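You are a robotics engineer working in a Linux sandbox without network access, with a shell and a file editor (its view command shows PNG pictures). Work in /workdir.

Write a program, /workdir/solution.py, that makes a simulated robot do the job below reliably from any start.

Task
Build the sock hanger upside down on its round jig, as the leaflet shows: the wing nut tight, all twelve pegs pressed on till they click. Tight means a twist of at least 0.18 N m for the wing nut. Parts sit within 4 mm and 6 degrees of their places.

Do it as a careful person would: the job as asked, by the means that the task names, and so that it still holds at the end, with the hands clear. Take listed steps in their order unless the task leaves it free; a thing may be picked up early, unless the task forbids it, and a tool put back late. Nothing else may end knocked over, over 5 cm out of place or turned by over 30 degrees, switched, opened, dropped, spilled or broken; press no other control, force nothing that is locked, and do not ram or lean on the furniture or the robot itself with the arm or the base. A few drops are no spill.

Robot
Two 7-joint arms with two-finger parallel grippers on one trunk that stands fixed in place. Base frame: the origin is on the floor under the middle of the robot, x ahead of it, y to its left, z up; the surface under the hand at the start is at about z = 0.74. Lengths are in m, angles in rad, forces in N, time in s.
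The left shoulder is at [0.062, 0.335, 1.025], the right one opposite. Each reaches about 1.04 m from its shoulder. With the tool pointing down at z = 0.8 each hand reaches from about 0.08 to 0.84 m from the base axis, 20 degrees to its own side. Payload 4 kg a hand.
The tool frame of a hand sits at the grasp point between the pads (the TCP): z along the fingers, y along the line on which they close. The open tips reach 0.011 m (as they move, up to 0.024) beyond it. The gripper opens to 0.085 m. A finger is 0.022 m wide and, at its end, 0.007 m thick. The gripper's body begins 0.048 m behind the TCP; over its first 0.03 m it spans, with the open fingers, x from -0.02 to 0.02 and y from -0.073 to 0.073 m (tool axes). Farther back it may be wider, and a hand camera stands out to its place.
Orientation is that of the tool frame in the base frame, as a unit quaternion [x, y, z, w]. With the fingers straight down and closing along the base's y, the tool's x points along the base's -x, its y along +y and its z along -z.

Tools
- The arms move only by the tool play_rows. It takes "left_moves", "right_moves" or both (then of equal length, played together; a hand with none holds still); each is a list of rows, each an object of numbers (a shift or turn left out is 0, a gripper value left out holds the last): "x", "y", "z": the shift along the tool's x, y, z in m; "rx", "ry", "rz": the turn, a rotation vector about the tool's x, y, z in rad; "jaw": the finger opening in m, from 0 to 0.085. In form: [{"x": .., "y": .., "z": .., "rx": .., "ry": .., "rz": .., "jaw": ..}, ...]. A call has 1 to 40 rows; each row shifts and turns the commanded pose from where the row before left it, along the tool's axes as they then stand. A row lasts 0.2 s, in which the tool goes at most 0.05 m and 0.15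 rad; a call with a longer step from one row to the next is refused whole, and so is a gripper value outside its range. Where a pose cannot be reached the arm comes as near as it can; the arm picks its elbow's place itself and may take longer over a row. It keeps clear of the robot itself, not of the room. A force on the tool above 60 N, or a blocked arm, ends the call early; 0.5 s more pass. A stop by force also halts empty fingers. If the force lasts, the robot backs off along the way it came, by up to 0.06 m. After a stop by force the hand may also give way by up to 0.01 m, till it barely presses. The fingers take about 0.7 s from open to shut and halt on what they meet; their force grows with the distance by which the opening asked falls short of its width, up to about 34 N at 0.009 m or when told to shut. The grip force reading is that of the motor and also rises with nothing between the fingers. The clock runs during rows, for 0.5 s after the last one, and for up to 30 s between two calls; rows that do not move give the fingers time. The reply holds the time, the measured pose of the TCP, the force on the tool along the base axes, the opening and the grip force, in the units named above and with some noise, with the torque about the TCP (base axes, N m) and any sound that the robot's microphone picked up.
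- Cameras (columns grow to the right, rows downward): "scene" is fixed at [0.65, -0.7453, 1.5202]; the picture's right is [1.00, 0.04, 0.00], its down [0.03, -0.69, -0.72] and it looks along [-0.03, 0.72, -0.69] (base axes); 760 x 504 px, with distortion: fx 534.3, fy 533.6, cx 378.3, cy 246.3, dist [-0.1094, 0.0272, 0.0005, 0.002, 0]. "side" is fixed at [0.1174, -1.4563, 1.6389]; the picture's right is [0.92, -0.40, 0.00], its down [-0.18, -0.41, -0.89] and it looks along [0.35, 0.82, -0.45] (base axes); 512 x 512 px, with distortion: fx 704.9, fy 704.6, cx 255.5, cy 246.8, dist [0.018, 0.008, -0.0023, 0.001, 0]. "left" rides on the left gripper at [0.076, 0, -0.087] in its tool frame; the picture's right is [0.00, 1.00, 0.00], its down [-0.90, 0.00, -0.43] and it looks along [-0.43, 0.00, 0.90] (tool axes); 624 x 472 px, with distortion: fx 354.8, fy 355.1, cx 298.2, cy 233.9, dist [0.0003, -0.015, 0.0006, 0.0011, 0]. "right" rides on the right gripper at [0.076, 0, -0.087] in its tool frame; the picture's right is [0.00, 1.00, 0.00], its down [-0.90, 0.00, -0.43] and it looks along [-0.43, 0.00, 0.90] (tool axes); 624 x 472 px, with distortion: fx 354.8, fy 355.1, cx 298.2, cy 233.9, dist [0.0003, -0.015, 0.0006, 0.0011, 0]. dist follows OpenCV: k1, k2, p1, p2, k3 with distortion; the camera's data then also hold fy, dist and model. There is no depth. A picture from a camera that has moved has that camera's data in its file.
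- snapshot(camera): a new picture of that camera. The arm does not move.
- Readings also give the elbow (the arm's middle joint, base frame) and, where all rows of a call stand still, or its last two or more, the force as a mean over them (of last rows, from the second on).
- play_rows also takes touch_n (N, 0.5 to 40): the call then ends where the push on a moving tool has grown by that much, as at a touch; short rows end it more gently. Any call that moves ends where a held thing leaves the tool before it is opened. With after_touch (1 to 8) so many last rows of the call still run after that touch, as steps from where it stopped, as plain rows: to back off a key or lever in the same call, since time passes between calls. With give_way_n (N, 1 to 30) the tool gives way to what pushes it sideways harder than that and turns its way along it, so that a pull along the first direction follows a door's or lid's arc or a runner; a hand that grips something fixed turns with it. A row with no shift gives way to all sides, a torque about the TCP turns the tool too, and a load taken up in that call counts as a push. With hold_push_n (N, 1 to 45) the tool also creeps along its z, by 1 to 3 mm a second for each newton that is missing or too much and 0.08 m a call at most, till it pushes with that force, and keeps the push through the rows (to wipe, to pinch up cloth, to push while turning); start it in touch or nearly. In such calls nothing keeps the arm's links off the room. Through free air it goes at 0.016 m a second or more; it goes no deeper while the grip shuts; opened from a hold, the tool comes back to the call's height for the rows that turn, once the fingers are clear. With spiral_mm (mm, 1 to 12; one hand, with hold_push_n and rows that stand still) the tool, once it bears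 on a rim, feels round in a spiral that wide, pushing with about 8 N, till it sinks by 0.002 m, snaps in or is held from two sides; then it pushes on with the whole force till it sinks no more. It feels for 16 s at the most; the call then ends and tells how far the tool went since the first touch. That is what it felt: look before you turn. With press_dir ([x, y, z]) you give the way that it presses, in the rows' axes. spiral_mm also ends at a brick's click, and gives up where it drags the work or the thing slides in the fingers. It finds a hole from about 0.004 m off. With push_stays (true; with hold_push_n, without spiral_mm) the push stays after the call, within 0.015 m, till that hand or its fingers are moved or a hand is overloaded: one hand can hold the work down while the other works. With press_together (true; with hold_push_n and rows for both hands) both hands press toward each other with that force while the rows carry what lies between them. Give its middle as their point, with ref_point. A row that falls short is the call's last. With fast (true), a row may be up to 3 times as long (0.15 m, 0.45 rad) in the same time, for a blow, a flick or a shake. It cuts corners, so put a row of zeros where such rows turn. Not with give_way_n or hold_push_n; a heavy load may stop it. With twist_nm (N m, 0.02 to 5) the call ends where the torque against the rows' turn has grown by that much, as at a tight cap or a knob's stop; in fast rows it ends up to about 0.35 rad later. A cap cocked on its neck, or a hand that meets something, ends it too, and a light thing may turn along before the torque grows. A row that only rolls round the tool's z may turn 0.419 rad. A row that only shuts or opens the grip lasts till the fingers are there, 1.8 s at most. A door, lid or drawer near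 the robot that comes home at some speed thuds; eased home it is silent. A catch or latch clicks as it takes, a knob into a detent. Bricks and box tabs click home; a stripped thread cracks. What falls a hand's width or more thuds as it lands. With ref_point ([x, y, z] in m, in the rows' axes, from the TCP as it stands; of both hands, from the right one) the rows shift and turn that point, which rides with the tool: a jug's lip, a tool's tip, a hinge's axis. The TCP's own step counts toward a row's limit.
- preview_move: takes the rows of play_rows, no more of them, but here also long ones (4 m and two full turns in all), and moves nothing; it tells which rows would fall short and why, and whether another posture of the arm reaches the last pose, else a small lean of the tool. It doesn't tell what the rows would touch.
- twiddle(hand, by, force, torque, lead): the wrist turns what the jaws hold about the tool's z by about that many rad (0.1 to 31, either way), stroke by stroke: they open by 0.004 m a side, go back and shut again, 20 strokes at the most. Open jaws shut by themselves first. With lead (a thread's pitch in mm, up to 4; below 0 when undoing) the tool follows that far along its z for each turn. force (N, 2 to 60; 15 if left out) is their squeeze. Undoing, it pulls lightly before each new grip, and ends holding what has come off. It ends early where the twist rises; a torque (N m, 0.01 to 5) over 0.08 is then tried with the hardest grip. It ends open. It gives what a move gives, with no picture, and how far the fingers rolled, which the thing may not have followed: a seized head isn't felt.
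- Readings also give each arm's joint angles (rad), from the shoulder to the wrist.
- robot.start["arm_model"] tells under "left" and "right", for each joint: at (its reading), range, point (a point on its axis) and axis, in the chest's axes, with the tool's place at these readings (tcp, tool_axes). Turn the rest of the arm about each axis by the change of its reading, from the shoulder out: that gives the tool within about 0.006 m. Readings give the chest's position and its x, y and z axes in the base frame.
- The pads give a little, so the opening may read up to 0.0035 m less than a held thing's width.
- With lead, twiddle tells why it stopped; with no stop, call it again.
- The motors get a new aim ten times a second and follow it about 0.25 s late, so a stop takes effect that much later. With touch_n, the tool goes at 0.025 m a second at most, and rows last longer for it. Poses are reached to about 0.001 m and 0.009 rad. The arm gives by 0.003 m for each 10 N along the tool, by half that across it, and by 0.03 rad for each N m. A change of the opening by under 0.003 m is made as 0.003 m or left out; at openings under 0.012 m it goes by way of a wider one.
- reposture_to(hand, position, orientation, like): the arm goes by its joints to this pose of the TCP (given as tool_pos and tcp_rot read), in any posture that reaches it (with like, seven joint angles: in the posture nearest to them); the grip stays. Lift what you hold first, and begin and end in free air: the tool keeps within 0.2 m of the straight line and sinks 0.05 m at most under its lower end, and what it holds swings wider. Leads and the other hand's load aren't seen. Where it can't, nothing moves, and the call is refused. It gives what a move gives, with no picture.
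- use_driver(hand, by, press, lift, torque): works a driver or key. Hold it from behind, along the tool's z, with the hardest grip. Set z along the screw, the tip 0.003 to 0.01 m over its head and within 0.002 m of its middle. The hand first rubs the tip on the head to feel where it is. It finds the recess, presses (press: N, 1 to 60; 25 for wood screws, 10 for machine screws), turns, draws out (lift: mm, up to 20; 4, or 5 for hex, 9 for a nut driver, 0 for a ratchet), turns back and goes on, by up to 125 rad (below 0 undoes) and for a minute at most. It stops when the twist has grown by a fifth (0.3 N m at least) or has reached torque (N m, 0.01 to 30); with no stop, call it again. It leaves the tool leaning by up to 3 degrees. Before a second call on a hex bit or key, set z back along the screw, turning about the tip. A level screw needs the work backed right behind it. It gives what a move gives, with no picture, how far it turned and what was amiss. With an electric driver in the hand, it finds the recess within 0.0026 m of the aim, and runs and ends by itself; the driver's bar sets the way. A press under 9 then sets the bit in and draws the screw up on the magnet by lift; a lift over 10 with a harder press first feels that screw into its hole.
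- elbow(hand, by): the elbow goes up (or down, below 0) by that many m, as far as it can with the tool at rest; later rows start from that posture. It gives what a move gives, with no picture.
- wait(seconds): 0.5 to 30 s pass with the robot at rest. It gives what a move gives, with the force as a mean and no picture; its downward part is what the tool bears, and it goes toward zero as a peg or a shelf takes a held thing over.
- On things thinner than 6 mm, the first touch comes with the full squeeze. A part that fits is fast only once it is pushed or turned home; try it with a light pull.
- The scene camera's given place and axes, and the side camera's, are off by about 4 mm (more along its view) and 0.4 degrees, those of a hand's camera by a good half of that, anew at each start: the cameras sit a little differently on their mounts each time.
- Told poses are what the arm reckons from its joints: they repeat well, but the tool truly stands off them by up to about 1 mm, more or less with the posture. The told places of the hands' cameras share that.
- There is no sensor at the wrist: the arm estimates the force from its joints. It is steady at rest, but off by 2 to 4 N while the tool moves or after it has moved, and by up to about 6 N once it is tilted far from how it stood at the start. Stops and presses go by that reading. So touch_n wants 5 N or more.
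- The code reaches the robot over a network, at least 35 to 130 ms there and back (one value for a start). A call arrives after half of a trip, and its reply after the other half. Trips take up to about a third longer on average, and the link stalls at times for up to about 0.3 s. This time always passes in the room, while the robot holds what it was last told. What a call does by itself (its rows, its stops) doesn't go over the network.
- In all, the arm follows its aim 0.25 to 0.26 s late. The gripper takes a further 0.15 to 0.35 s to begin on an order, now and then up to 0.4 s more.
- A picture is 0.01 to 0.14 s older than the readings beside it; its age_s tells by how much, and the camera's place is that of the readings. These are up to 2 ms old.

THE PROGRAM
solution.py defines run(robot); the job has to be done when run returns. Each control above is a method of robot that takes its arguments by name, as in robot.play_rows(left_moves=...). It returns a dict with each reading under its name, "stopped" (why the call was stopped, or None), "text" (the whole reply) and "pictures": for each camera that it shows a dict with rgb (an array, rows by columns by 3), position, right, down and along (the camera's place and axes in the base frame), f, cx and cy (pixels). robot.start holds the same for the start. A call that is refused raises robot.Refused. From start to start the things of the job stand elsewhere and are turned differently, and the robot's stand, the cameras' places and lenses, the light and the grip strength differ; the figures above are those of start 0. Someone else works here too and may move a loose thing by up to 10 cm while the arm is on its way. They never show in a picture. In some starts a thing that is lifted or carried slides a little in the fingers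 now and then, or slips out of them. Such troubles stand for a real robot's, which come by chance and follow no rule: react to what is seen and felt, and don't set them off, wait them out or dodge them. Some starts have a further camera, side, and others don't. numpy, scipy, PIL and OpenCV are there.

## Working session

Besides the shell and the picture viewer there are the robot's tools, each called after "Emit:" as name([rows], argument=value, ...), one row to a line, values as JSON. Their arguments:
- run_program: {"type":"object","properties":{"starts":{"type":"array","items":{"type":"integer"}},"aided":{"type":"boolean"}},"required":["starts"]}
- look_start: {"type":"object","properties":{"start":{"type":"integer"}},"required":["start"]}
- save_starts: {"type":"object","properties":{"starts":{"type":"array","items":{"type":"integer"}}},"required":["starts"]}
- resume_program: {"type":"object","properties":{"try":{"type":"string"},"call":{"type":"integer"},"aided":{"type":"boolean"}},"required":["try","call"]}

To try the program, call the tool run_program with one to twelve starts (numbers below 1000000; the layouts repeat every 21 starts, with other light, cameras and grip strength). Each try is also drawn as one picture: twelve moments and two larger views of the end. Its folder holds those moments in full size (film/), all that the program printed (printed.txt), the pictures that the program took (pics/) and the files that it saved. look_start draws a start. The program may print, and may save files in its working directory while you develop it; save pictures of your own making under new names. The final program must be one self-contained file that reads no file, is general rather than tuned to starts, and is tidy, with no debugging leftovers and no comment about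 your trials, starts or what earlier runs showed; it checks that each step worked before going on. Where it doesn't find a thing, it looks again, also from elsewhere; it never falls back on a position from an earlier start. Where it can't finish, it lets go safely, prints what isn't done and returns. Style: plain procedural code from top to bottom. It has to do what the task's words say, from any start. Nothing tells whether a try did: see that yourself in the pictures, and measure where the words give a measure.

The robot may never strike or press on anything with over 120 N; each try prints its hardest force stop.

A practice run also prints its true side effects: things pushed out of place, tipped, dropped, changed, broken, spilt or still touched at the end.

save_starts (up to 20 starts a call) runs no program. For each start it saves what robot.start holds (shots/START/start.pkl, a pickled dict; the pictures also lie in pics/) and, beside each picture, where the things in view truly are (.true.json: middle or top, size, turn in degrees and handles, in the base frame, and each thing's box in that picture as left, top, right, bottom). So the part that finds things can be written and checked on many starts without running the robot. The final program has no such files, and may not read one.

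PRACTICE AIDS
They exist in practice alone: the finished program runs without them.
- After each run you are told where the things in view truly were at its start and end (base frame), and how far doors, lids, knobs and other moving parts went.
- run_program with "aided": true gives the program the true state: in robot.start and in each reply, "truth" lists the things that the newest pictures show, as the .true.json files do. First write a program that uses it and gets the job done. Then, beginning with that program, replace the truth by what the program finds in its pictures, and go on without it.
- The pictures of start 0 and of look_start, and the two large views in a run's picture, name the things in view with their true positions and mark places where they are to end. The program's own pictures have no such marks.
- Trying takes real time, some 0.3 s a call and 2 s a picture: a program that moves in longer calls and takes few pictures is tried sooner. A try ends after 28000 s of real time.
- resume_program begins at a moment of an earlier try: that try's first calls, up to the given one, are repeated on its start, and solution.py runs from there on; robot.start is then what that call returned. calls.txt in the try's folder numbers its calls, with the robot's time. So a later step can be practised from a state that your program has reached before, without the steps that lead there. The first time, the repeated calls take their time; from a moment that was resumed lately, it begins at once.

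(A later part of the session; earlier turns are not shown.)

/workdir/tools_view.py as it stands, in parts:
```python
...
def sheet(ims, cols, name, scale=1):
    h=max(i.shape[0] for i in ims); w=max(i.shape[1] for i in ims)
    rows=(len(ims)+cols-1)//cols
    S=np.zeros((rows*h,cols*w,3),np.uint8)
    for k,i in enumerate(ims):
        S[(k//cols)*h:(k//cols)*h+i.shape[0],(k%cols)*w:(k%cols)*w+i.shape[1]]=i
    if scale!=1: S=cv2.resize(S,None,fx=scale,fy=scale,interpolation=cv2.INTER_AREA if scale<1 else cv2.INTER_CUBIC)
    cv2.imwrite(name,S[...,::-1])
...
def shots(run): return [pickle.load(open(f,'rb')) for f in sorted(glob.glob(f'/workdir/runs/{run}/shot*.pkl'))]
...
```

Emit:
run_program(starts=[10,13,17,16,3,14])

```text
start 10: the program ran to its end; ended at 41 s after 26 calls; force stops 0; side effects: none; picture: runs/006_start10/film.png
truly, at the start (base frame, m): hanger arm middle [0.512, 0.281, 0.75], turned 97.0 degrees; hanger arm middle [0.584, 0.262, 0.75], turned 81.0 degrees; hanger arm middle [0.637, 0.308, 0.75], turned 94.0 degrees; hanger arm middle [0.685, 0.314, 0.75], turned 87.0 degrees; hanger arm middle [0.811, 0.203, 0.75], turned 88.0 degrees; hanger arm middle [0.752, 0.328, 0.75], turned 92.0 degrees; hub cover middle [0.846, -0.107, 0.744], turned -73.0 degrees; hanger peg middle [0.555, -0.218, 0.784], turned -90.0 degrees; hanger peg middle [0.555, -0.266, 0.784], turned -90.0 degrees; hanger peg middle [0.555, -0.314, 0.784], turned -90.0 degrees; hanger peg middle [0.555, -0.362, 0.784], turned -90.0 degrees; hanger peg middle [0.61, -0.218, 0.784], turned -90.0 degrees; hanger peg middle [0.61, -0.266, 0.784], turned -90.0 degrees; hanger peg middle [0.61, -0.314, 0.784], turned -90.0 degrees; hanger peg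 middle [0.61, -0.362, 0.784], turned -90.0 degrees; hanger peg middle [0.665, -0.218, 0.784], turned -90.0 degrees
truly, at the end (base frame, m): hanger arm middle [0.512, 0.281, 0.75], turned 97.0 degrees; hanger arm middle [0.584, 0.262, 0.75], turned 81.0 degrees; hanger arm middle [0.637, 0.308, 0.75], turned 94.0 degrees; hanger arm middle [0.685, 0.314, 0.75], turned 87.0 degrees; hanger arm middle [0.811, 0.203, 0.75], turned 88.0 degrees; hanger arm middle [0.752, 0.328, 0.75], turned 92.0 degrees; hub cover middle [0.846, -0.107, 0.744], turned -73.0 degrees; hanger peg middle [0.555, -0.218, 0.784], turned -90.0 degrees; hanger peg middle [0.555, -0.266, 0.784], turned -90.0 degrees; hanger peg middle [0.555, -0.314, 0.784], turned -90.0 degrees; hanger peg middle [0.555, -0.362, 0.784], turned -90.0 degrees; hanger peg middle [0.61, -0.218, 0.784], turned -90.0 degrees; hanger peg middle [0.61, -0.266, 0.784], turned -90.0 degrees; hanger peg middle [0.61, -0.314, 0.784], turned -90.0 degrees; hanger peg middle [0.61, -0.362, 0.784], turned -90.0 degrees; hanger peg middle [0.665, -0.218, 0.784], turned -90.0 degrees
 180.] err [ 0.2 -0.1 -0. ] [-0.2 -0.1 -0.1] [-0.084, 0.365, -0.342, 1.696, 0.232, 0.874, -0.353] None 11.2
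right [ 0.727 -0.24   0.964] [ -0. -24. 180.] err [-0.3  0.3  0. ] [ 0.1  0.1 -0.1] [0.023, 0.668, -0.257, 1.281, 0.325, 0.813, -0.367] None 13.3
right [0.594 0.    0.985] [ -0. -24. 180.] err [ 1.2 -0.2 -0.3] [0.2 0.  0.2] [0.578, 0.588, -0.168, 1.339, 0.449, 0.935, -0.922] None 15.8
right [0.627 0.024 0.88 ] [ -9. -22. 158.] err [-0.2  0.7  0.2] [-0.1  0.1  0.3] [0.731, 0.86, 0.012, 1.162, 0.449, 0.972, -1.34] None 17.7
right [ 0.672 -0.062  0.88 ] [ 23.  -5. 258.] err [0.3 0.  0.3] [ 0.4 -0.1  0. ] [-0.119, 1.037, -0.88, 1.119, 0.445, 0.991, 0.812] None 22.2
right [ 0.42 -0.38  1.05] [  0.  -0. 180.] err [ 0.1  0.2 -0.6] [-0.1  0.   0.1] [-0.641, 0.187, -0.599, 1.674, 0.108, 1.314, 0.021] None 25.9
left [0.548 0.26  0.977] [ -0. -14. 180.] err [ 0.2 -0.7  0.1] [-0.1 -0.3 -0.2] [0.117, 0.344, -0.056, 1.702, 0.073, 0.862, -0.211] None 27.8
left [0.727 0.24  0.964] [ -0. -24. 180.] err [ 0.7  0.  -0.6] [ 0.4  0.2 -0.2] [0.159, 0.649, -0.012, 1.288, 0.117, 0.789, -0.236] None 29.9
left [0.594 0.    0.985] [ -0. -24. 180.] err [-1.  -0.7 -1.1] [0.1 0.2 0.2] [0.742, 0.572, 0.105, 1.358, 0.258, 0.892, -0.789] None 32.4
left [0.672 0.062 0.88 ] [-23.  -5. 102.] err [0.1 0.6 0.4] [ 0.   0.2 -0.2] [-0.03, 0.948, -0.606, 1.143, 0.143, 0.929, 0.986] None 36.3
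left [ 0.627 -0.024  0.88 ] [  9. -22. 202.] err [-0.2  0.5 -0.8] [ 0.  -0.3  0.3] [0.88, 0.873, 0.325, 1.161, 0.143, 0.937, -1.141] None 40.8
{'stopped': None, 'text': 'every row is in reach', 'every row is in reach': '', 'pictures': {}}
{'stopped': None, 'text': 'left hand would fall short: row 4, 5, 6, 7 (row 4: joint 4 at its end (1 is at the shoulder); short by 0.02 m and 0.0 rad; no clear posture reaches the last pose from here)', 'left hand would fall short': 'row 4, 5, 6, 7 (row 4: joint 4 at its end (1 is at the shoulder); short by 0.02 m and 0.0 rad; no clear posture reaches the last pose from here)', 'pictures': {}}
{'stopped': None, 'text': 'left hand would fall short: row 20, 21 (row 20: joint 7 at its end (1 is at the shoulder); short by 0.0 m and 0.14 rad; another posture of the arm reaches the last pose)', 'left hand would fall short': 'row 20, 21 (row 20: joint 7 at its end (1 is at the shoulder); short by 0.0 m and 0.14 rad; another posture of the arm reaches the last pose)', 'pictures': {}}
{'stopped': None, 'text': 'every row is in reach', 'every row is in reach': '', 'pictures': {}}

start 13: the program ran to its end; ended at 41 s after 26 calls; force stops 0; side effects: none; picture: runs/006_start13/film.png
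truly, at the start (base frame, m): hanger arm middle [0.511, 0.324, 0.75], turned 93.0 degrees; hanger arm middle [0.581, 0.201, 0.75], turned 79.0 degrees; hanger arm middle [0.637, 0.213, 0.75], turned 86.0 degrees; hanger arm middle [0.686, 0.241, 0.75], turned 96.0 degrees; hanger arm middle [0.732, 0.228, 0.75], turned 97.0 degrees; hanger arm middle [0.82, 0.202, 0.75], turned 76.0 degrees; hub cover middle [0.753, -0.165, 0.744], turned -89.0 degrees; hanger peg middle [0.555, -0.218, 0.784], turned -90.0 degrees; hanger peg middle [0.555, -0.266, 0.784], turned -90.0 degrees; hanger peg middle [0.555, -0.314, 0.784], turned -90.0 degrees; hanger peg middle [0.555, -0.362, 0.784], turned -90.0 degrees; hanger peg middle [0.61, -0.218, 0.784], turned -90.0 degrees; hanger peg middle [0.61, -0.266, 0.784], turned -90.0 degrees; hanger peg middle [0.61, -0.314, 0.784], turned -90.0 degrees; hanger peg middle [0.61, -0.362, 0.784], turned -90.0 degrees; hanger peg middle [0.665, -0.218, 0.784], turned -90.0 degrees
truly, at the end (base frame, m): hanger arm middle [0.511, 0.324, 0.75], turned 93.0 degrees; hanger arm middle [0.581, 0.201, 0.75], turned 79.0 degrees; hanger arm middle [0.637, 0.213, 0.75], turned 86.0 degrees; hanger arm middle [0.686, 0.241, 0.75], turned 96.0 degrees; hanger arm middle [0.732, 0.228, 0.75], turned 97.0 degrees; hub cover middle [0.753, -0.165, 0.744], turned -89.0 degrees; hanger peg middle [0.555, -0.218, 0.784], turned -90.0 degrees; hanger peg middle [0.555, -0.266, 0.784], turned -90.0 degrees; hanger peg middle [0.555, -0.314, 0.784], turned -90.0 degrees; hanger peg middle [0.555, -0.362, 0.784], turned -90.0 degrees; hanger peg middle [0.61, -0.218, 0.784], turned -90.0 degrees; hanger peg middle [0.61, -0.266, 0.784], turned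 -90.0 degrees; hanger peg middle [0.61, -0.314, 0.784], turned -90.0 degrees; hanger peg middle [0.61, -0.362, 0.784], turned -90.0 degrees; hanger peg middle [0.665, -0.218, 0.784], turned -90.0 degrees; hanger peg middle [0.665, -0.266, 0.784], turned -90.0 degrees
0.1 -0.2 -0. ] [ 0.  -0.1 -0.3] [-0.131, 0.372, -0.405, 1.696, 0.258, 0.876, -0.37] None 11.1
right [ 0.727 -0.24   0.964] [ -0. -24. 180.] err [ 0.5  1.6 -0. ] [ 0.1 -0.1  0.1] [-0.005, 0.677, -0.305, 1.272, 0.365, 0.827, -0.396] None 13.2
right [0.594 0.    0.985] [ -0. -24. 180.] err [-0.2 -0.7  1. ] [-0.2  0.   0.3] [0.553, 0.597, -0.22, 1.335, 0.496, 0.951, -0.96] None 15.6
right [0.627 0.024 0.88 ] [ -9. -22. 158.] err [ 0.6 -0.6 -0.1] [-0.1  0.2 -0.2] [0.707, 0.864, -0.042, 1.155, 0.497, 0.986, -1.363] None 17.4
right [ 0.672 -0.062  0.88 ] [ 23.  -5. 258.] err [-0.5  0.1  0.3] [-0.2  0.3 -0. ] [-0.141, 1.049, -0.93, 1.138, 0.503, 0.981, 0.777] None 21.8
right [ 0.42 -0.38  1.05] [  0.  -0. 180.] err [ 1.1 -0.3 -1.8] [-0.1 -0.2 -0.3] [-0.688, 0.201, -0.667, 1.663, 0.129, 1.326, 0.005] None 25.4
left [0.548 0.26  0.977] [ -0. -14. 180.] err [0.1 0.  0.9] [-0.1  0.  -0.2] [0.007, 0.351, -0.213, 1.705, 0.157, 0.859, -0.29] None 27.4
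left [0.727 0.24  0.964] [ -0. -24. 180.] err [-0.  -0.2 -0.1] [0.1 0.2 0.2] [0.063, 0.661, -0.183, 1.283, 0.264, 0.803, -0.326] None 29.4
left [0.594 0.    0.985] [ -0. -24. 180.] err [-0.2  0.5 -0.7] [-0.1  0.1 -0.1] [0.641, 0.579, -0.065, 1.347, 0.377, 0.916, -0.874] None 31.9
left [0.672 0.062 0.88 ] [-23.  -5. 102.] err [-0.7 -0.4 -0.3] [-0.1 -0.1 -0.3] [-0.082, 0.993, -0.754, 1.127, 0.311, 0.958, 0.883] None 35.7
left [ 0.627 -0.024  0.88 ] [  9. -22. 202.] err [-0.3  0.5 -0.5] [ 0.  -0.2  0.3] [0.803, 0.862, 0.162, 1.159, 0.3, 0.951, -1.239] None 40.1
{'stopped': None, 'text': 'every row is in reach', 'every row is in reach': '', 'pictures': {}}
{'stopped': None, 'text': 'left hand would fall short: row 4, 5, 6, 7 (row 4: joint 4 at its end (1 is at the shoulder); short by 0.019 m and 0.0 rad; no clear posture reaches the last pose from here)', 'left hand would fall short': 'row 4, 5, 6, 7 (row 4: joint 4 at its end (1 is at the shoulder); short by 0.019 m and 0.0 rad; no clear posture reaches the last pose from here)', 'pictures': {}}
{'stopped': None, 'text': 'left hand would fall short: row 20, 21 (row 20: joint 7 at its end (1 is at the shoulder); short by 0.001 m and 0.14 rad; another posture of the arm reaches the last pose)', 'left hand would fall short': 'row 20, 21 (row 20: joint 7 at its end (1 is at the shoulder); short by 0.001 m and 0.14 rad; another posture of the arm reaches the last pose)', 'pictures': {}}
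{'stopped': None, 'text': 'every row is in reach', 'every row is in reach': '', 'pictures': {}}

start 17: the program ran to its end; ended at 42 s after 26 calls; force stops 0; side effects: none; picture: runs/006_start17/film.png
truly, at the start (base frame, m): hanger arm middle [0.534, 0.227, 0.75], turned 80.0 degrees; hanger arm middle [0.592, 0.249, 0.75], turned 94.0 degrees; hanger arm middle [0.637, 0.293, 0.75], turned 85.0 degrees; hanger arm middle [0.674, 0.249, 0.75], turned 91.0 degrees; hanger arm middle [0.715, 0.302, 0.75], turned 84.0 degrees; hanger arm middle [0.846, 0.299, 0.75], turned 69.0 degrees; hub cover middle [0.775, -0.2, 0.744], turned -103.0 degrees; hanger peg middle [0.555, -0.218, 0.784], turned -90.0 degrees; hanger peg middle [0.555, -0.266, 0.784], turned -90.0 degrees; hanger peg middle [0.555, -0.314, 0.784], turned -90.0 degrees; hanger peg middle [0.555, -0.362, 0.784], turned -90.0 degrees; hanger peg middle [0.61, -0.218, 0.784], turned -90.0 degrees; hanger peg middle [0.61, -0.266, 0.784], turned -90.0 degrees; hanger peg middle [0.61, -0.314, 0.784], turned -90.0 degrees; hanger peg middle [0.61, -0.362, 0.784], turned -90.0 degrees; hanger peg middle [0.665, -0.218, 0.784], turned -90.0 degrees
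truly, at the end (base frame, m): hanger arm middle [0.534, 0.227, 0.75], turned 80.0 degrees; hanger arm middle [0.592, 0.249, 0.75], turned 94.0 degrees; hanger arm middle [0.637, 0.293, 0.75], turned 85.0 degrees; hanger arm middle [0.674, 0.249, 0.75], turned 91.0 degrees; hanger arm middle [0.715, 0.302, 0.75], turned 84.0 degrees; hanger arm middle [0.846, 0.299, 0.75], turned 69.0 degrees; hub cover middle [0.775, -0.2, 0.744], turned -103.0 degrees; hanger peg middle [0.555, -0.218, 0.784], turned -90.0 degrees; hanger peg middle [0.555, -0.266, 0.784], turned -90.0 degrees; hanger peg middle [0.555, -0.314, 0.784], turned -90.0 degrees; hanger peg middle [0.555, -0.362, 0.784], turned -90.0 degrees; hanger peg middle [0.61, -0.218, 0.784], turned -90.0 degrees; hanger peg middle [0.61, -0.266, 0.784], turned -90.0 degrees; hanger peg middle [0.61, -0.314, 0.784], turned -90.0 degrees; hanger peg middle [0.61, -0.362, 0.784], turned -90.0 degrees; hanger peg middle [0.665, -0.218, 0.784], turned -90.0 degrees
14. 180.] err [0.  0.3 0.2] [-0.2 -0.1 -0. ] [-0.082, 0.365, -0.34, 1.7, 0.23, 0.871, -0.353] None 11.2
right [ 0.727 -0.24   0.964] [ -0. -24. 180.] err [-0.3 -0.2 -0.2] [0.2 0.2 0. ] [0.021, 0.667, -0.257, 1.285, 0.321, 0.808, -0.367] None 13.3
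right [0.594 0.    0.985] [ -0. -24. 180.] err [ 0.4 -0.4 -0.8] [ 0.2 -0.3  0. ] [0.578, 0.588, -0.168, 1.335, 0.442, 0.942, -0.915] None 15.9
right [0.627 0.024 0.88 ] [ -9. -22. 158.] err [ 0.4 -0.3  0.3] [-0.   0.2  0. ] [0.733, 0.862, 0.016, 1.157, 0.445, 0.974, -1.337] None 17.8
right [ 0.672 -0.062  0.88 ] [ 23.  -5. 258.] err [-0.5  0.5 -0.3] [-0.1  0.1 -0.1] [-0.127, 1.033, -0.885, 1.133, 0.452, 0.977, 0.806] None 22.3
right [ 0.42 -0.38  1.05] [  0.  -0. 180.] err [-0.7 -1.1 -1.5] [-0.1 -0.5 -0.1] [-0.635, 0.188, -0.6, 1.667, 0.113, 1.326, 0.016] None 26.0
left [0.548 0.26  0.977] [ -0. -14. 180.] err [ 0.3 -0.6  0.4] [ 0.1  0.1 -0.1] [0.183, 0.339, 0.024, 1.71, 0.044, 0.852, -0.187] None 28.1
left [0.727 0.24  0.964] [ -0. -24. 180.] err [-0.1  0.2  0. ] [-0.1 -0.5 -0.2] [0.187, 0.654, 0.044, 1.276, 0.051, 0.805, -0.188] None 30.2
left [0.594 0.    0.985] [ -0. -24. 180.] err [-1.6 -1.1  1. ] [0.2 0.2 0.3] [0.78, 0.576, 0.171, 1.361, 0.208, 0.881, -0.754] None 32.7
left [0.672 0.062 0.88 ] [-23.  -5. 102.] err [ 0.9 -0.7  0. ] [0.4 0.2 0. ] [-0.009, 0.934, -0.555, 1.145, 0.093, 0.92, 1.019] None 36.6
left [ 0.627 -0.024  0.88 ] [  9. -22. 202.] err [-0.3 -0.3  0. ] [ 0.2 -0.1  0.3] [0.904, 0.88, 0.379, 1.162, 0.096, 0.935, -1.117] None 41.1
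{'stopped': None, 'text': 'every row is in reach', 'every row is in reach': '', 'pictures': {}}
{'stopped': None, 'text': 'left hand would fall short: row 4, 5, 6, 7 (row 4: joint 4 at its end (1 is at the shoulder); short by 0.02 m and 0.0 rad; no clear posture reaches the last pose from here)', 'left hand would fall short': 'row 4, 5, 6, 7 (row 4: joint 4 at its end (1 is at the shoulder); short by 0.02 m and 0.0 rad; no clear posture reaches the last pose from here)', 'pictures': {}}
{'stopped': None, 'text': 'left hand would fall short: row 20, 21 (row 20: joint 7 at its end (1 is at the shoulder); short by 0.001 m and 0.14 rad; another posture of the arm reaches the last pose)', 'left hand would fall short': 'row 20, 21 (row 20: joint 7 at its end (1 is at the shoulder); short by 0.001 m and 0.14 rad; another posture of the arm reaches the last pose)', 'pictures': {}}
{'stopped': None, 'text': 'every row is in reach', 'every row is in reach': '', 'pictures': {}}

start 16: the program ran to its end; ended at 40 s after 26 calls; force stops 0; side effects: none; picture: runs/006_start16/film.png
truly, at the start (base frame, m): hanger arm middle [0.534, 0.286, 0.75], turned 82.0 degrees; hanger arm middle [0.58, 0.286, 0.75], turned 93.0 degrees; hanger arm middle [0.625, 0.242, 0.75], turned 81.0 degrees; hanger arm middle [0.682, 0.277, 0.75], turned 98.0 degrees; hanger arm middle [0.731, 0.205, 0.75], turned 85.0 degrees; hanger arm middle [0.861, 0.24, 0.75], turned 121.0 degrees; hub cover middle [0.822, -0.205, 0.744], turned -99.0 degrees; hanger peg middle [0.555, -0.218, 0.784], turned -90.0 degrees; hanger peg middle [0.555, -0.266, 0.784], turned -90.0 degrees; hanger peg middle [0.555, -0.314, 0.784], turned -90.0 degrees; hanger peg middle [0.555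, -0.362, 0.784], turned -90.0 degrees; hanger peg middle [0.61, -0.218, 0.784], turned -90.0 degrees; hanger peg middle [0.61, -0.266, 0.784], turned -90.0 degrees; hanger peg middle [0.61, -0.314, 0.784], turned -90.0 degrees; hanger peg middle [0.61, -0.362, 0.784], turned -90.0 degrees; hanger peg middle [0.665, -0.218, 0.784], turned -90.0 degrees
truly, at the end (base frame, m): hanger arm middle [0.534, 0.286, 0.75], turned 82.0 degrees; hanger arm middle [0.58, 0.286, 0.75], turned 93.0 degrees; hanger arm middle [0.625, 0.242, 0.75], turned 81.0 degrees; hanger arm middle [0.682, 0.277, 0.75], turned 98.0 degrees; hanger arm middle [0.731, 0.205, 0.75], turned 85.0 degrees; hanger arm middle [0.861, 0.24, 0.75], turned 121.0 degrees; hub cover middle [0.822, -0.205, 0.744], turned -99.0 degrees; hanger peg middle [0.555, -0.218, 0.784], turned -90.0 degrees; hanger peg middle [0.555, -0.266, 0.784], turned -90.0 degrees; hanger peg middle [0.555, -0.314, 0.784], turned -90.0 degrees; hanger peg middle [0.555, -0.362, 0.784], turned -90.0 degrees; hanger peg middle [0.61, -0.218, 0.784], turned -90.0 degrees; hanger peg middle [0.61, -0.266, 0.784], turned -90.0 degrees; hanger peg middle [0.61, -0.314, 0.784], turned -90.0 degrees; hanger peg middle [0.61, -0.362, 0.784], turned -90.0 degrees; hanger peg middle [0.665, -0.218, 0.784], turned -90.0 degrees
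-0.  -0.5 -0.4] [ 0.1  0.1 -0.2] [-0.222, 0.391, -0.538, 1.696, 0.333, 0.888, -0.438] None 11.1
right [ 0.727 -0.24   0.964] [ -0. -24. 180.] err [-0.1  1.   0.6] [ 0.1 -0.1  0.1] [-0.072, 0.698, -0.436, 1.269, 0.487, 0.855, -0.473] None 13.1
right [0.594 0.    0.985] [ -0. -24. 180.] err [-0.2  0.1  0.3] [-0.  -0.1 -0. ] [0.475, 0.611, -0.353, 1.335, 0.585, 0.979, -1.011] None 15.5
right [0.627 0.024 0.88 ] [ -9. -22. 158.] err [ 0.1 -0.4 -0. ] [-0.1  0.1 -0.2] [0.635, 0.878, -0.194, 1.147, 0.628, 1.031, -1.433] None 17.2
right [ 0.672 -0.062  0.88 ] [ 23.  -5. 258.] err [-0.9 -0.  -0.1] [-0.3  0.1  0.4] [-0.159, 1.075, -1.0, 1.136, 0.586, 1.007, 0.723] None 21.6
right [ 0.42 -0.38  1.05] [  0.  -0. 180.] err [ 0.8  0.7 -0.9] [-0.1  0.  -0.3] [-0.801, 0.223, -0.812, 1.667, 0.168, 1.325, -0.033] None 25.2
left [0.548 0.26  0.977] [ -0. -14. 180.] err [ 0.2 -0.2  0.5] [ 0.4  0.1 -0.1] [0.155, 0.339, -0.017, 1.71, 0.072, 0.852, -0.213] None 27.2
left [0.727 0.24  0.964] [ -0. -24. 180.] err [ 0.5 -0.7 -0.5] [ 0.1  0.  -0.1] [0.166, 0.651, 0.009, 1.283, 0.087, 0.796, -0.211] None 29.1
left [0.594 0.    0.985] [ -0. -24. 180.] err [-0.1  0.  -0.6] [ 0.1  0.  -0.1] [0.754, 0.578, 0.131, 1.347, 0.232, 0.899, -0.775] None 31.5
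left [0.672 0.062 0.88 ] [-23.  -5. 102.] err [0.2 0.1 0.7] [-0.2  0.4 -0.1] [-0.023, 0.948, -0.586, 1.136, 0.119, 0.934, 1.005] None 35.3
left [ 0.627 -0.024  0.88 ] [  9. -22. 202.] err [-0.2 -0.3  0.1] [0.1 0.1 0.3] [0.895, 0.874, 0.353, 1.169, 0.126, 0.929, -1.136] None 39.7
{'stopped': None, 'text': 'every row is in reach', 'every row is in reach': '', 'pictures': {}}
{'stopped': None, 'text': 'left hand would fall short: row 4, 5, 6, 7 (row 4: joint 4 at its end (1 is at the shoulder); short by 0.018 m and 0.0 rad; no clear posture reaches the last pose from here)', 'left hand would fall short': 'row 4, 5, 6, 7 (row 4: joint 4 at its end (1 is at the shoulder); short by 0.018 m and 0.0 rad; no clear posture reaches the last pose from here)', 'pictures': {}}
{'stopped': None, 'text': 'left hand would fall short: row 20, 21 (row 20: joint 7 at its end (1 is at the shoulder); short by 0.0 m and 0.14 rad; another posture of the arm reaches the last pose)', 'left hand would fall short': 'row 20, 21 (row 20: joint 7 at its end (1 is at the shoulder); short by 0.0 m and 0.14 rad; another posture of the arm reaches the last pose)', 'pictures': {}}
{'stopped': None, 'text': 'every row is in reach', 'every row is in reach': '', 'pictures': {}}

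start 3: the program ran to its end; ended at 43 s after 26 calls; force stops 0; side effects: none; picture: runs/006_start3/film.png
truly, at the start (base frame, m): hanger arm middle [0.515, 0.312, 0.75], turned 90.0 degrees; hanger arm middle [0.568, 0.305, 0.75], turned 83.0 degrees; hanger arm middle [0.616, 0.309, 0.75], turned 89.0 degrees; hanger arm middle [0.67, 0.318, 0.75], turned 83.0 degrees; hanger arm middle [0.831, 0.271, 0.75], turned 105.0 degrees; hanger arm middle [0.745, 0.285, 0.75], turned 70.0 degrees; hub cover middle [0.737, -0.178, 0.744], turned -65.0 degrees; hanger peg middle [0.555, -0.218, 0.784], turned -90.0 degrees; hanger peg middle [0.555, -0.266, 0.784], turned -90.0 degrees; hanger peg middle [0.555, -0.314, 0.784], turned -90.0 degrees; hanger peg middle [0.555, -0.362, 0.784], turned -90.0 degrees; hanger peg middle [0.61, -0.218, 0.784], turned -90.0 degrees; hanger peg middle [0.61, -0.266, 0.784], turned -90.0 degrees; hanger peg middle [0.61, -0.314, 0.784], turned -90.0 degrees; hanger peg middle [0.61, -0.362, 0.784], turned -90.0 degrees; hanger peg middle [0.665, -0.218, 0.784], turned -90.0 degrees
truly, at the end (base frame, m): hanger arm middle [0.515, 0.312, 0.75], turned 90.0 degrees; hanger arm middle [0.568, 0.305, 0.75], turned 83.0 degrees; hanger arm middle [0.616, 0.309, 0.75], turned 89.0 degrees; hanger arm middle [0.67, 0.318, 0.75], turned 83.0 degrees; hanger arm middle [0.831, 0.271, 0.75], turned 105.0 degrees; hanger arm middle [0.745, 0.285, 0.75], turned 70.0 degrees; hub cover middle [0.737, -0.178, 0.744], turned -65.0 degrees; hanger peg middle [0.555, -0.218, 0.784], turned -90.0 degrees; hanger peg middle [0.555, -0.266, 0.784], turned -90.0 degrees; hanger peg middle [0.555, -0.314, 0.784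], turned -90.0 degrees; hanger peg middle [0.555, -0.362, 0.784], turned -90.0 degrees; hanger peg middle [0.61, -0.218, 0.784], turned -90.0 degrees; hanger peg middle [0.61, -0.266, 0.784], turned -90.0 degrees; hanger peg middle [0.61, -0.314, 0.784], turned -90.0 degrees; hanger peg middle [0.61, -0.362, 0.784], turned -90.0 degrees; hanger peg middle [0.665, -0.218, 0.784], turned -90.0 degrees
180.] err [-0.1 -0.4  0.4] [0.1 0.1 0. ] [-0.117, 0.368, -0.386, 1.703, 0.25, 0.867, -0.37] None 11.2
right [ 0.727 -0.24   0.964] [ -0. -24. 180.] err [-0.4  0.9  0.1] [-0.2  0.  -0. ] [0.007, 0.674, -0.288, 1.278, 0.36, 0.824, -0.391] None 13.4
right [0.594 0.    0.985] [ -0. -24. 180.] err [ 0.2 -0.8 -1.5] [ 0.1 -0.1  0.2] [0.557, 0.592, -0.208, 1.337, 0.478, 0.948, -0.944] None 16.0
right [0.627 0.024 0.88 ] [ -9. -22. 158.] err [-0.5  0.3  0.6] [ 0.1 -0.2 -0.1] [0.71, 0.862, -0.028, 1.159, 0.478, 0.979, -1.351] None 18.0
right [ 0.672 -0.062  0.88 ] [ 23.  -5. 258.] err [ 0.2  0.7 -0.4] [ 0.  -0.1 -0.3] [-0.124, 1.037, -0.89, 1.126, 0.461, 0.986, 0.805] None 22.6
right [ 0.42 -0.38  1.05] [  0.  -0. 180.] err [-0.4 -0.8 -0.2] [0.2 0.1 0.1] [-0.688, 0.192, -0.654, 1.677, 0.117, 1.312, 0.01] None 26.4
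left [0.548 0.26  0.977] [ -0. -14. 180.] err [ 0.4 -0.6  0.7] [ 0.1  0.  -0.1] [0.154, 0.342, -0.016, 1.709, 0.063, 0.853, -0.204] None 28.4
left [0.727 0.24  0.964] [ -0. -24. 180.] err [0.2 0.  0.6] [ 0.2 -0.3  0. ] [0.169, 0.656, 0.012, 1.276, 0.084, 0.803, -0.208] None 30.6
left [0.594 0.    0.985] [ -0. -24. 180.] err [-0.4  0.  -0. ] [ 0.   0.2 -0. ] [0.759, 0.576, 0.136, 1.356, 0.232, 0.887, -0.775] None 33.2
left [0.672 0.062 0.88 ] [-23.  -5. 102.] err [ 0.1 -0.2 -0.2] [ 0.   0.2 -0. ] [-0.021, 0.944, -0.583, 1.136, 0.119, 0.934, 1.004] None 37.2
left [ 0.627 -0.024  0.88 ] [  9. -22. 202.] err [-0.5  0.2  0.5] [-0.   0.4 -0.1] [0.899, 0.876, 0.36, 1.171, 0.124, 0.923, -1.141] None 41.8
{'stopped': None, 'text': 'every row is in reach', 'every row is in reach': '', 'pictures': {}}
{'stopped': None, 'text': 'left hand would fall short: row 4, 5, 6, 7 (row 4: joint 4 at its end (1 is at the shoulder); short by 0.02 m and 0.0 rad; no clear posture reaches the last pose from here)', 'left hand would fall short': 'row 4, 5, 6, 7 (row 4: joint 4 at its end (1 is at the shoulder); short by 0.02 m and 0.0 rad; no clear posture reaches the last pose from here)', 'pictures': {}}
{'stopped': None, 'text': 'left hand would fall short: row 20, 21 (row 20: joint 7 at its end (1 is at the shoulder); short by 0.0 m and 0.14 rad; another posture of the arm reaches the last pose)', 'left hand would fall short': 'row 20, 21 (row 20: joint 7 at its end (1 is at the shoulder); short by 0.0 m and 0.14 rad; another posture of the arm reaches the last pose)', 'pictures': {}}
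{'stopped': None, 'text': 'every row is in reach', 'every row is in reach': '', 'pictures': {}}

start 14: the program ran to its end; ended at 40 s after 26 calls; force stops 0; side effects: none; picture: runs/006_start14/film.png
truly, at the start (base frame, m): hanger arm middle [0.542, 0.323, 0.75], turned 88.0 degrees; hanger arm middle [0.582, 0.169, 0.75], turned 101.0 degrees; hanger arm middle [0.609, 0.32, 0.75], turned 71.0 degrees; hanger arm middle [0.683, 0.252, 0.75], turned 96.0 degrees; hanger arm middle [0.862, 0.148, 0.75], turned 59.0 degrees; hanger arm middle [0.742, 0.255, 0.75], turned 107.0 degrees; hub cover middle [0.766, -0.198, 0.744], turned -98.0 degrees; hanger peg middle [0.555, -0.218, 0.784], turned -90.0 degrees; hanger peg middle [0.555, -0.266, 0.784], turned -90.0 degrees; hanger peg middle [0.555, -0.314, 0.784], turned -90.0 degrees; hanger peg middle [0.555, -0.362, 0.784], turned -90.0 degrees; hanger peg middle [0.61, -0.218, 0.784], turned -90.0 degrees; hanger peg middle [0.61, -0.266, 0.784], turned -90.0 degrees; hanger peg middle [0.61, -0.314, 0.784], turned -90.0 degrees; hanger peg middle [0.61, -0.362, 0.784], turned -90.0 degrees; hanger peg middle [0.665, -0.218, 0.784], turned -90.0 degrees
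truly, at the end (base frame, m): hanger arm middle [0.542, 0.323, 0.75], turned 88.0 degrees; hanger arm middle [0.582, 0.169, 0.75], turned 101.0 degrees; hanger arm middle [0.609, 0.32, 0.75], turned 71.0 degrees; hanger arm middle [0.683, 0.252, 0.75], turned 96.0 degrees; hanger arm middle [0.862, 0.148, 0.75], turned 59.0 degrees; hanger arm middle [0.742, 0.255, 0.75], turned 107.0 degrees; hub cover middle [0.766, -0.198, 0.744], turned -98.0 degrees; hanger peg middle [0.555, -0.218, 0.784], turned -90.0 degrees; hanger peg middle [0.555, -0.266, 0.784], turned -90.0 degrees; hanger peg middle [0.555, -0.314, 0.784], turned -90.0 degrees; hanger peg middle [0.555, -0.362, 0.784], turned -90.0 degrees; hanger peg middle [0.61, -0.218, 0.784], turned -90.0 degrees; hanger peg middle [0.61, -0.266, 0.784], turned -90.0 degrees; hanger peg middle [0.61, -0.314, 0.784], turned -90.0 degrees; hanger peg middle [0.61, -0.362, 0.784], turned -90.0 degrees; hanger peg middle [0.665, -0.218, 0.784], turned -90.0 degrees
 [-0.3  0.1  0.6] [-0.1  0.1  0.1] [-0.309, 0.421, -0.67, 1.695, 0.421, 0.908, -0.517] None 11.2
right [ 0.727 -0.24   0.964] [ -0. -24. 180.] err [-0.2  0.   0.8] [ 0.1 -0.2  0.1] [-0.124, 0.723, -0.55, 1.265, 0.59, 0.883, -0.536] None 13.2
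right [0.594 0.    0.985] [ -0. -24. 180.] err [-1.2  0.  -0.7] [ 0.1 -0.1 -0.3] [0.415, 0.627, -0.464, 1.335, 0.661, 1.007, -1.054] None 15.6
right [0.627 0.024 0.88 ] [ -9. -22. 158.] err [ 0.1 -0.4  0.8] [-0.1  0.4  0.3] [0.593, 0.887, -0.286, 1.148, 0.71, 1.054, -1.487] None 17.5
right [ 0.672 -0.062  0.88 ] [ 23.  -5. 258.] err [-0.4  0.6 -0.7] [ 0.3  0.3 -0.2] [-0.178, 1.115, -1.089, 1.119, 0.672, 1.051, 0.695] None 21.9
right [ 0.42 -0.38  1.05] [  0.  -0. 180.] err [-0.2 -1.7 -0.5] [-0.3  0.   0.2] [-0.89, 0.25, -0.948, 1.669, 0.213, 1.33, -0.098] None 25.6
left [0.548 0.26  0.977] [ -0. -14. 180.] err [ 0.7 -0.9  0.8] [ 0.4  0.  -0.1] [0.19, 0.34, 0.033, 1.709, 0.045, 0.852, -0.19] None 27.5
left [0.727 0.24  0.964] [ -0. -24. 180.] err [-0.1  0.  -0.2] [ 0.   0.1 -0.2] [0.188, 0.649, 0.049, 1.286, 0.049, 0.792, -0.185] None 29.6
left [0.594 0.    0.985] [ -0. -24. 180.] err [-1.6 -0.5 -0.3] [-0.2  0.1  0.2] [0.778, 0.574, 0.171, 1.363, 0.201, 0.881, -0.749] None 32.0
left [0.672 0.062 0.88 ] [-23.  -5. 102.] err [ 0.4 -0.7 -0.7] [ 0.   0.1 -0. ] [-0.003, 0.934, -0.545, 1.134, 0.084, 0.935, 1.023] None 35.6
left [ 0.627 -0.024  0.88 ] [  9. -22. 202.] err [-0.6 -0.2  0.8] [-0.1 -0.1  0.2] [0.906, 0.876, 0.382, 1.173, 0.089, 0.922, -1.112] None 40.1
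{'stopped': None, 'text': 'every row is in reach', 'every row is in reach': '', 'pictures': {}}
{'stopped': None, 'text': 'left hand would fall short: row 4, 5, 6, 7 (row 4: joint 4 at its end (1 is at the shoulder); short by 0.019 m and 0.0 rad; no clear posture reaches the last pose from here)', 'left hand would fall short': 'row 4, 5, 6, 7 (row 4: joint 4 at its end (1 is at the shoulder); short by 0.019 m and 0.0 rad; no clear posture reaches the last pose from here)', 'pictures': {}}
{'stopped': None, 'text': 'left hand would fall short: row 20, 21 (row 20: joint 7 at its end (1 is at the shoulder); short by 0.0 m and 0.14 rad; another posture of the arm reaches the last pose)', 'left hand would fall short': 'row 20, 21 (row 20: joint 7 at its end (1 is at the shoulder); short by 0.0 m and 0.14 rad; another posture of the arm reaches the last pose)', 'pictures': {}}
{'stopped': None, 'text': 'every row is in reach', 'every row is in reach': '', 'pictures': {}}
```

```bash
cd /workdir; python -c "
from tools_view import *
ims=[]
for s,ks in ((10,(0,1,3,5,6)),(17,(0,1,2,5,6)),(13,(0,4,5,6,8)),(16,(0,1,5,6,9))):
    C=shots(f'006_start{s}'); ims+=[C[k]['rgb'] for k in ks]
sheet(ims,5,'tmp/a.png',0.63)
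"
```

```text
(no output)
```

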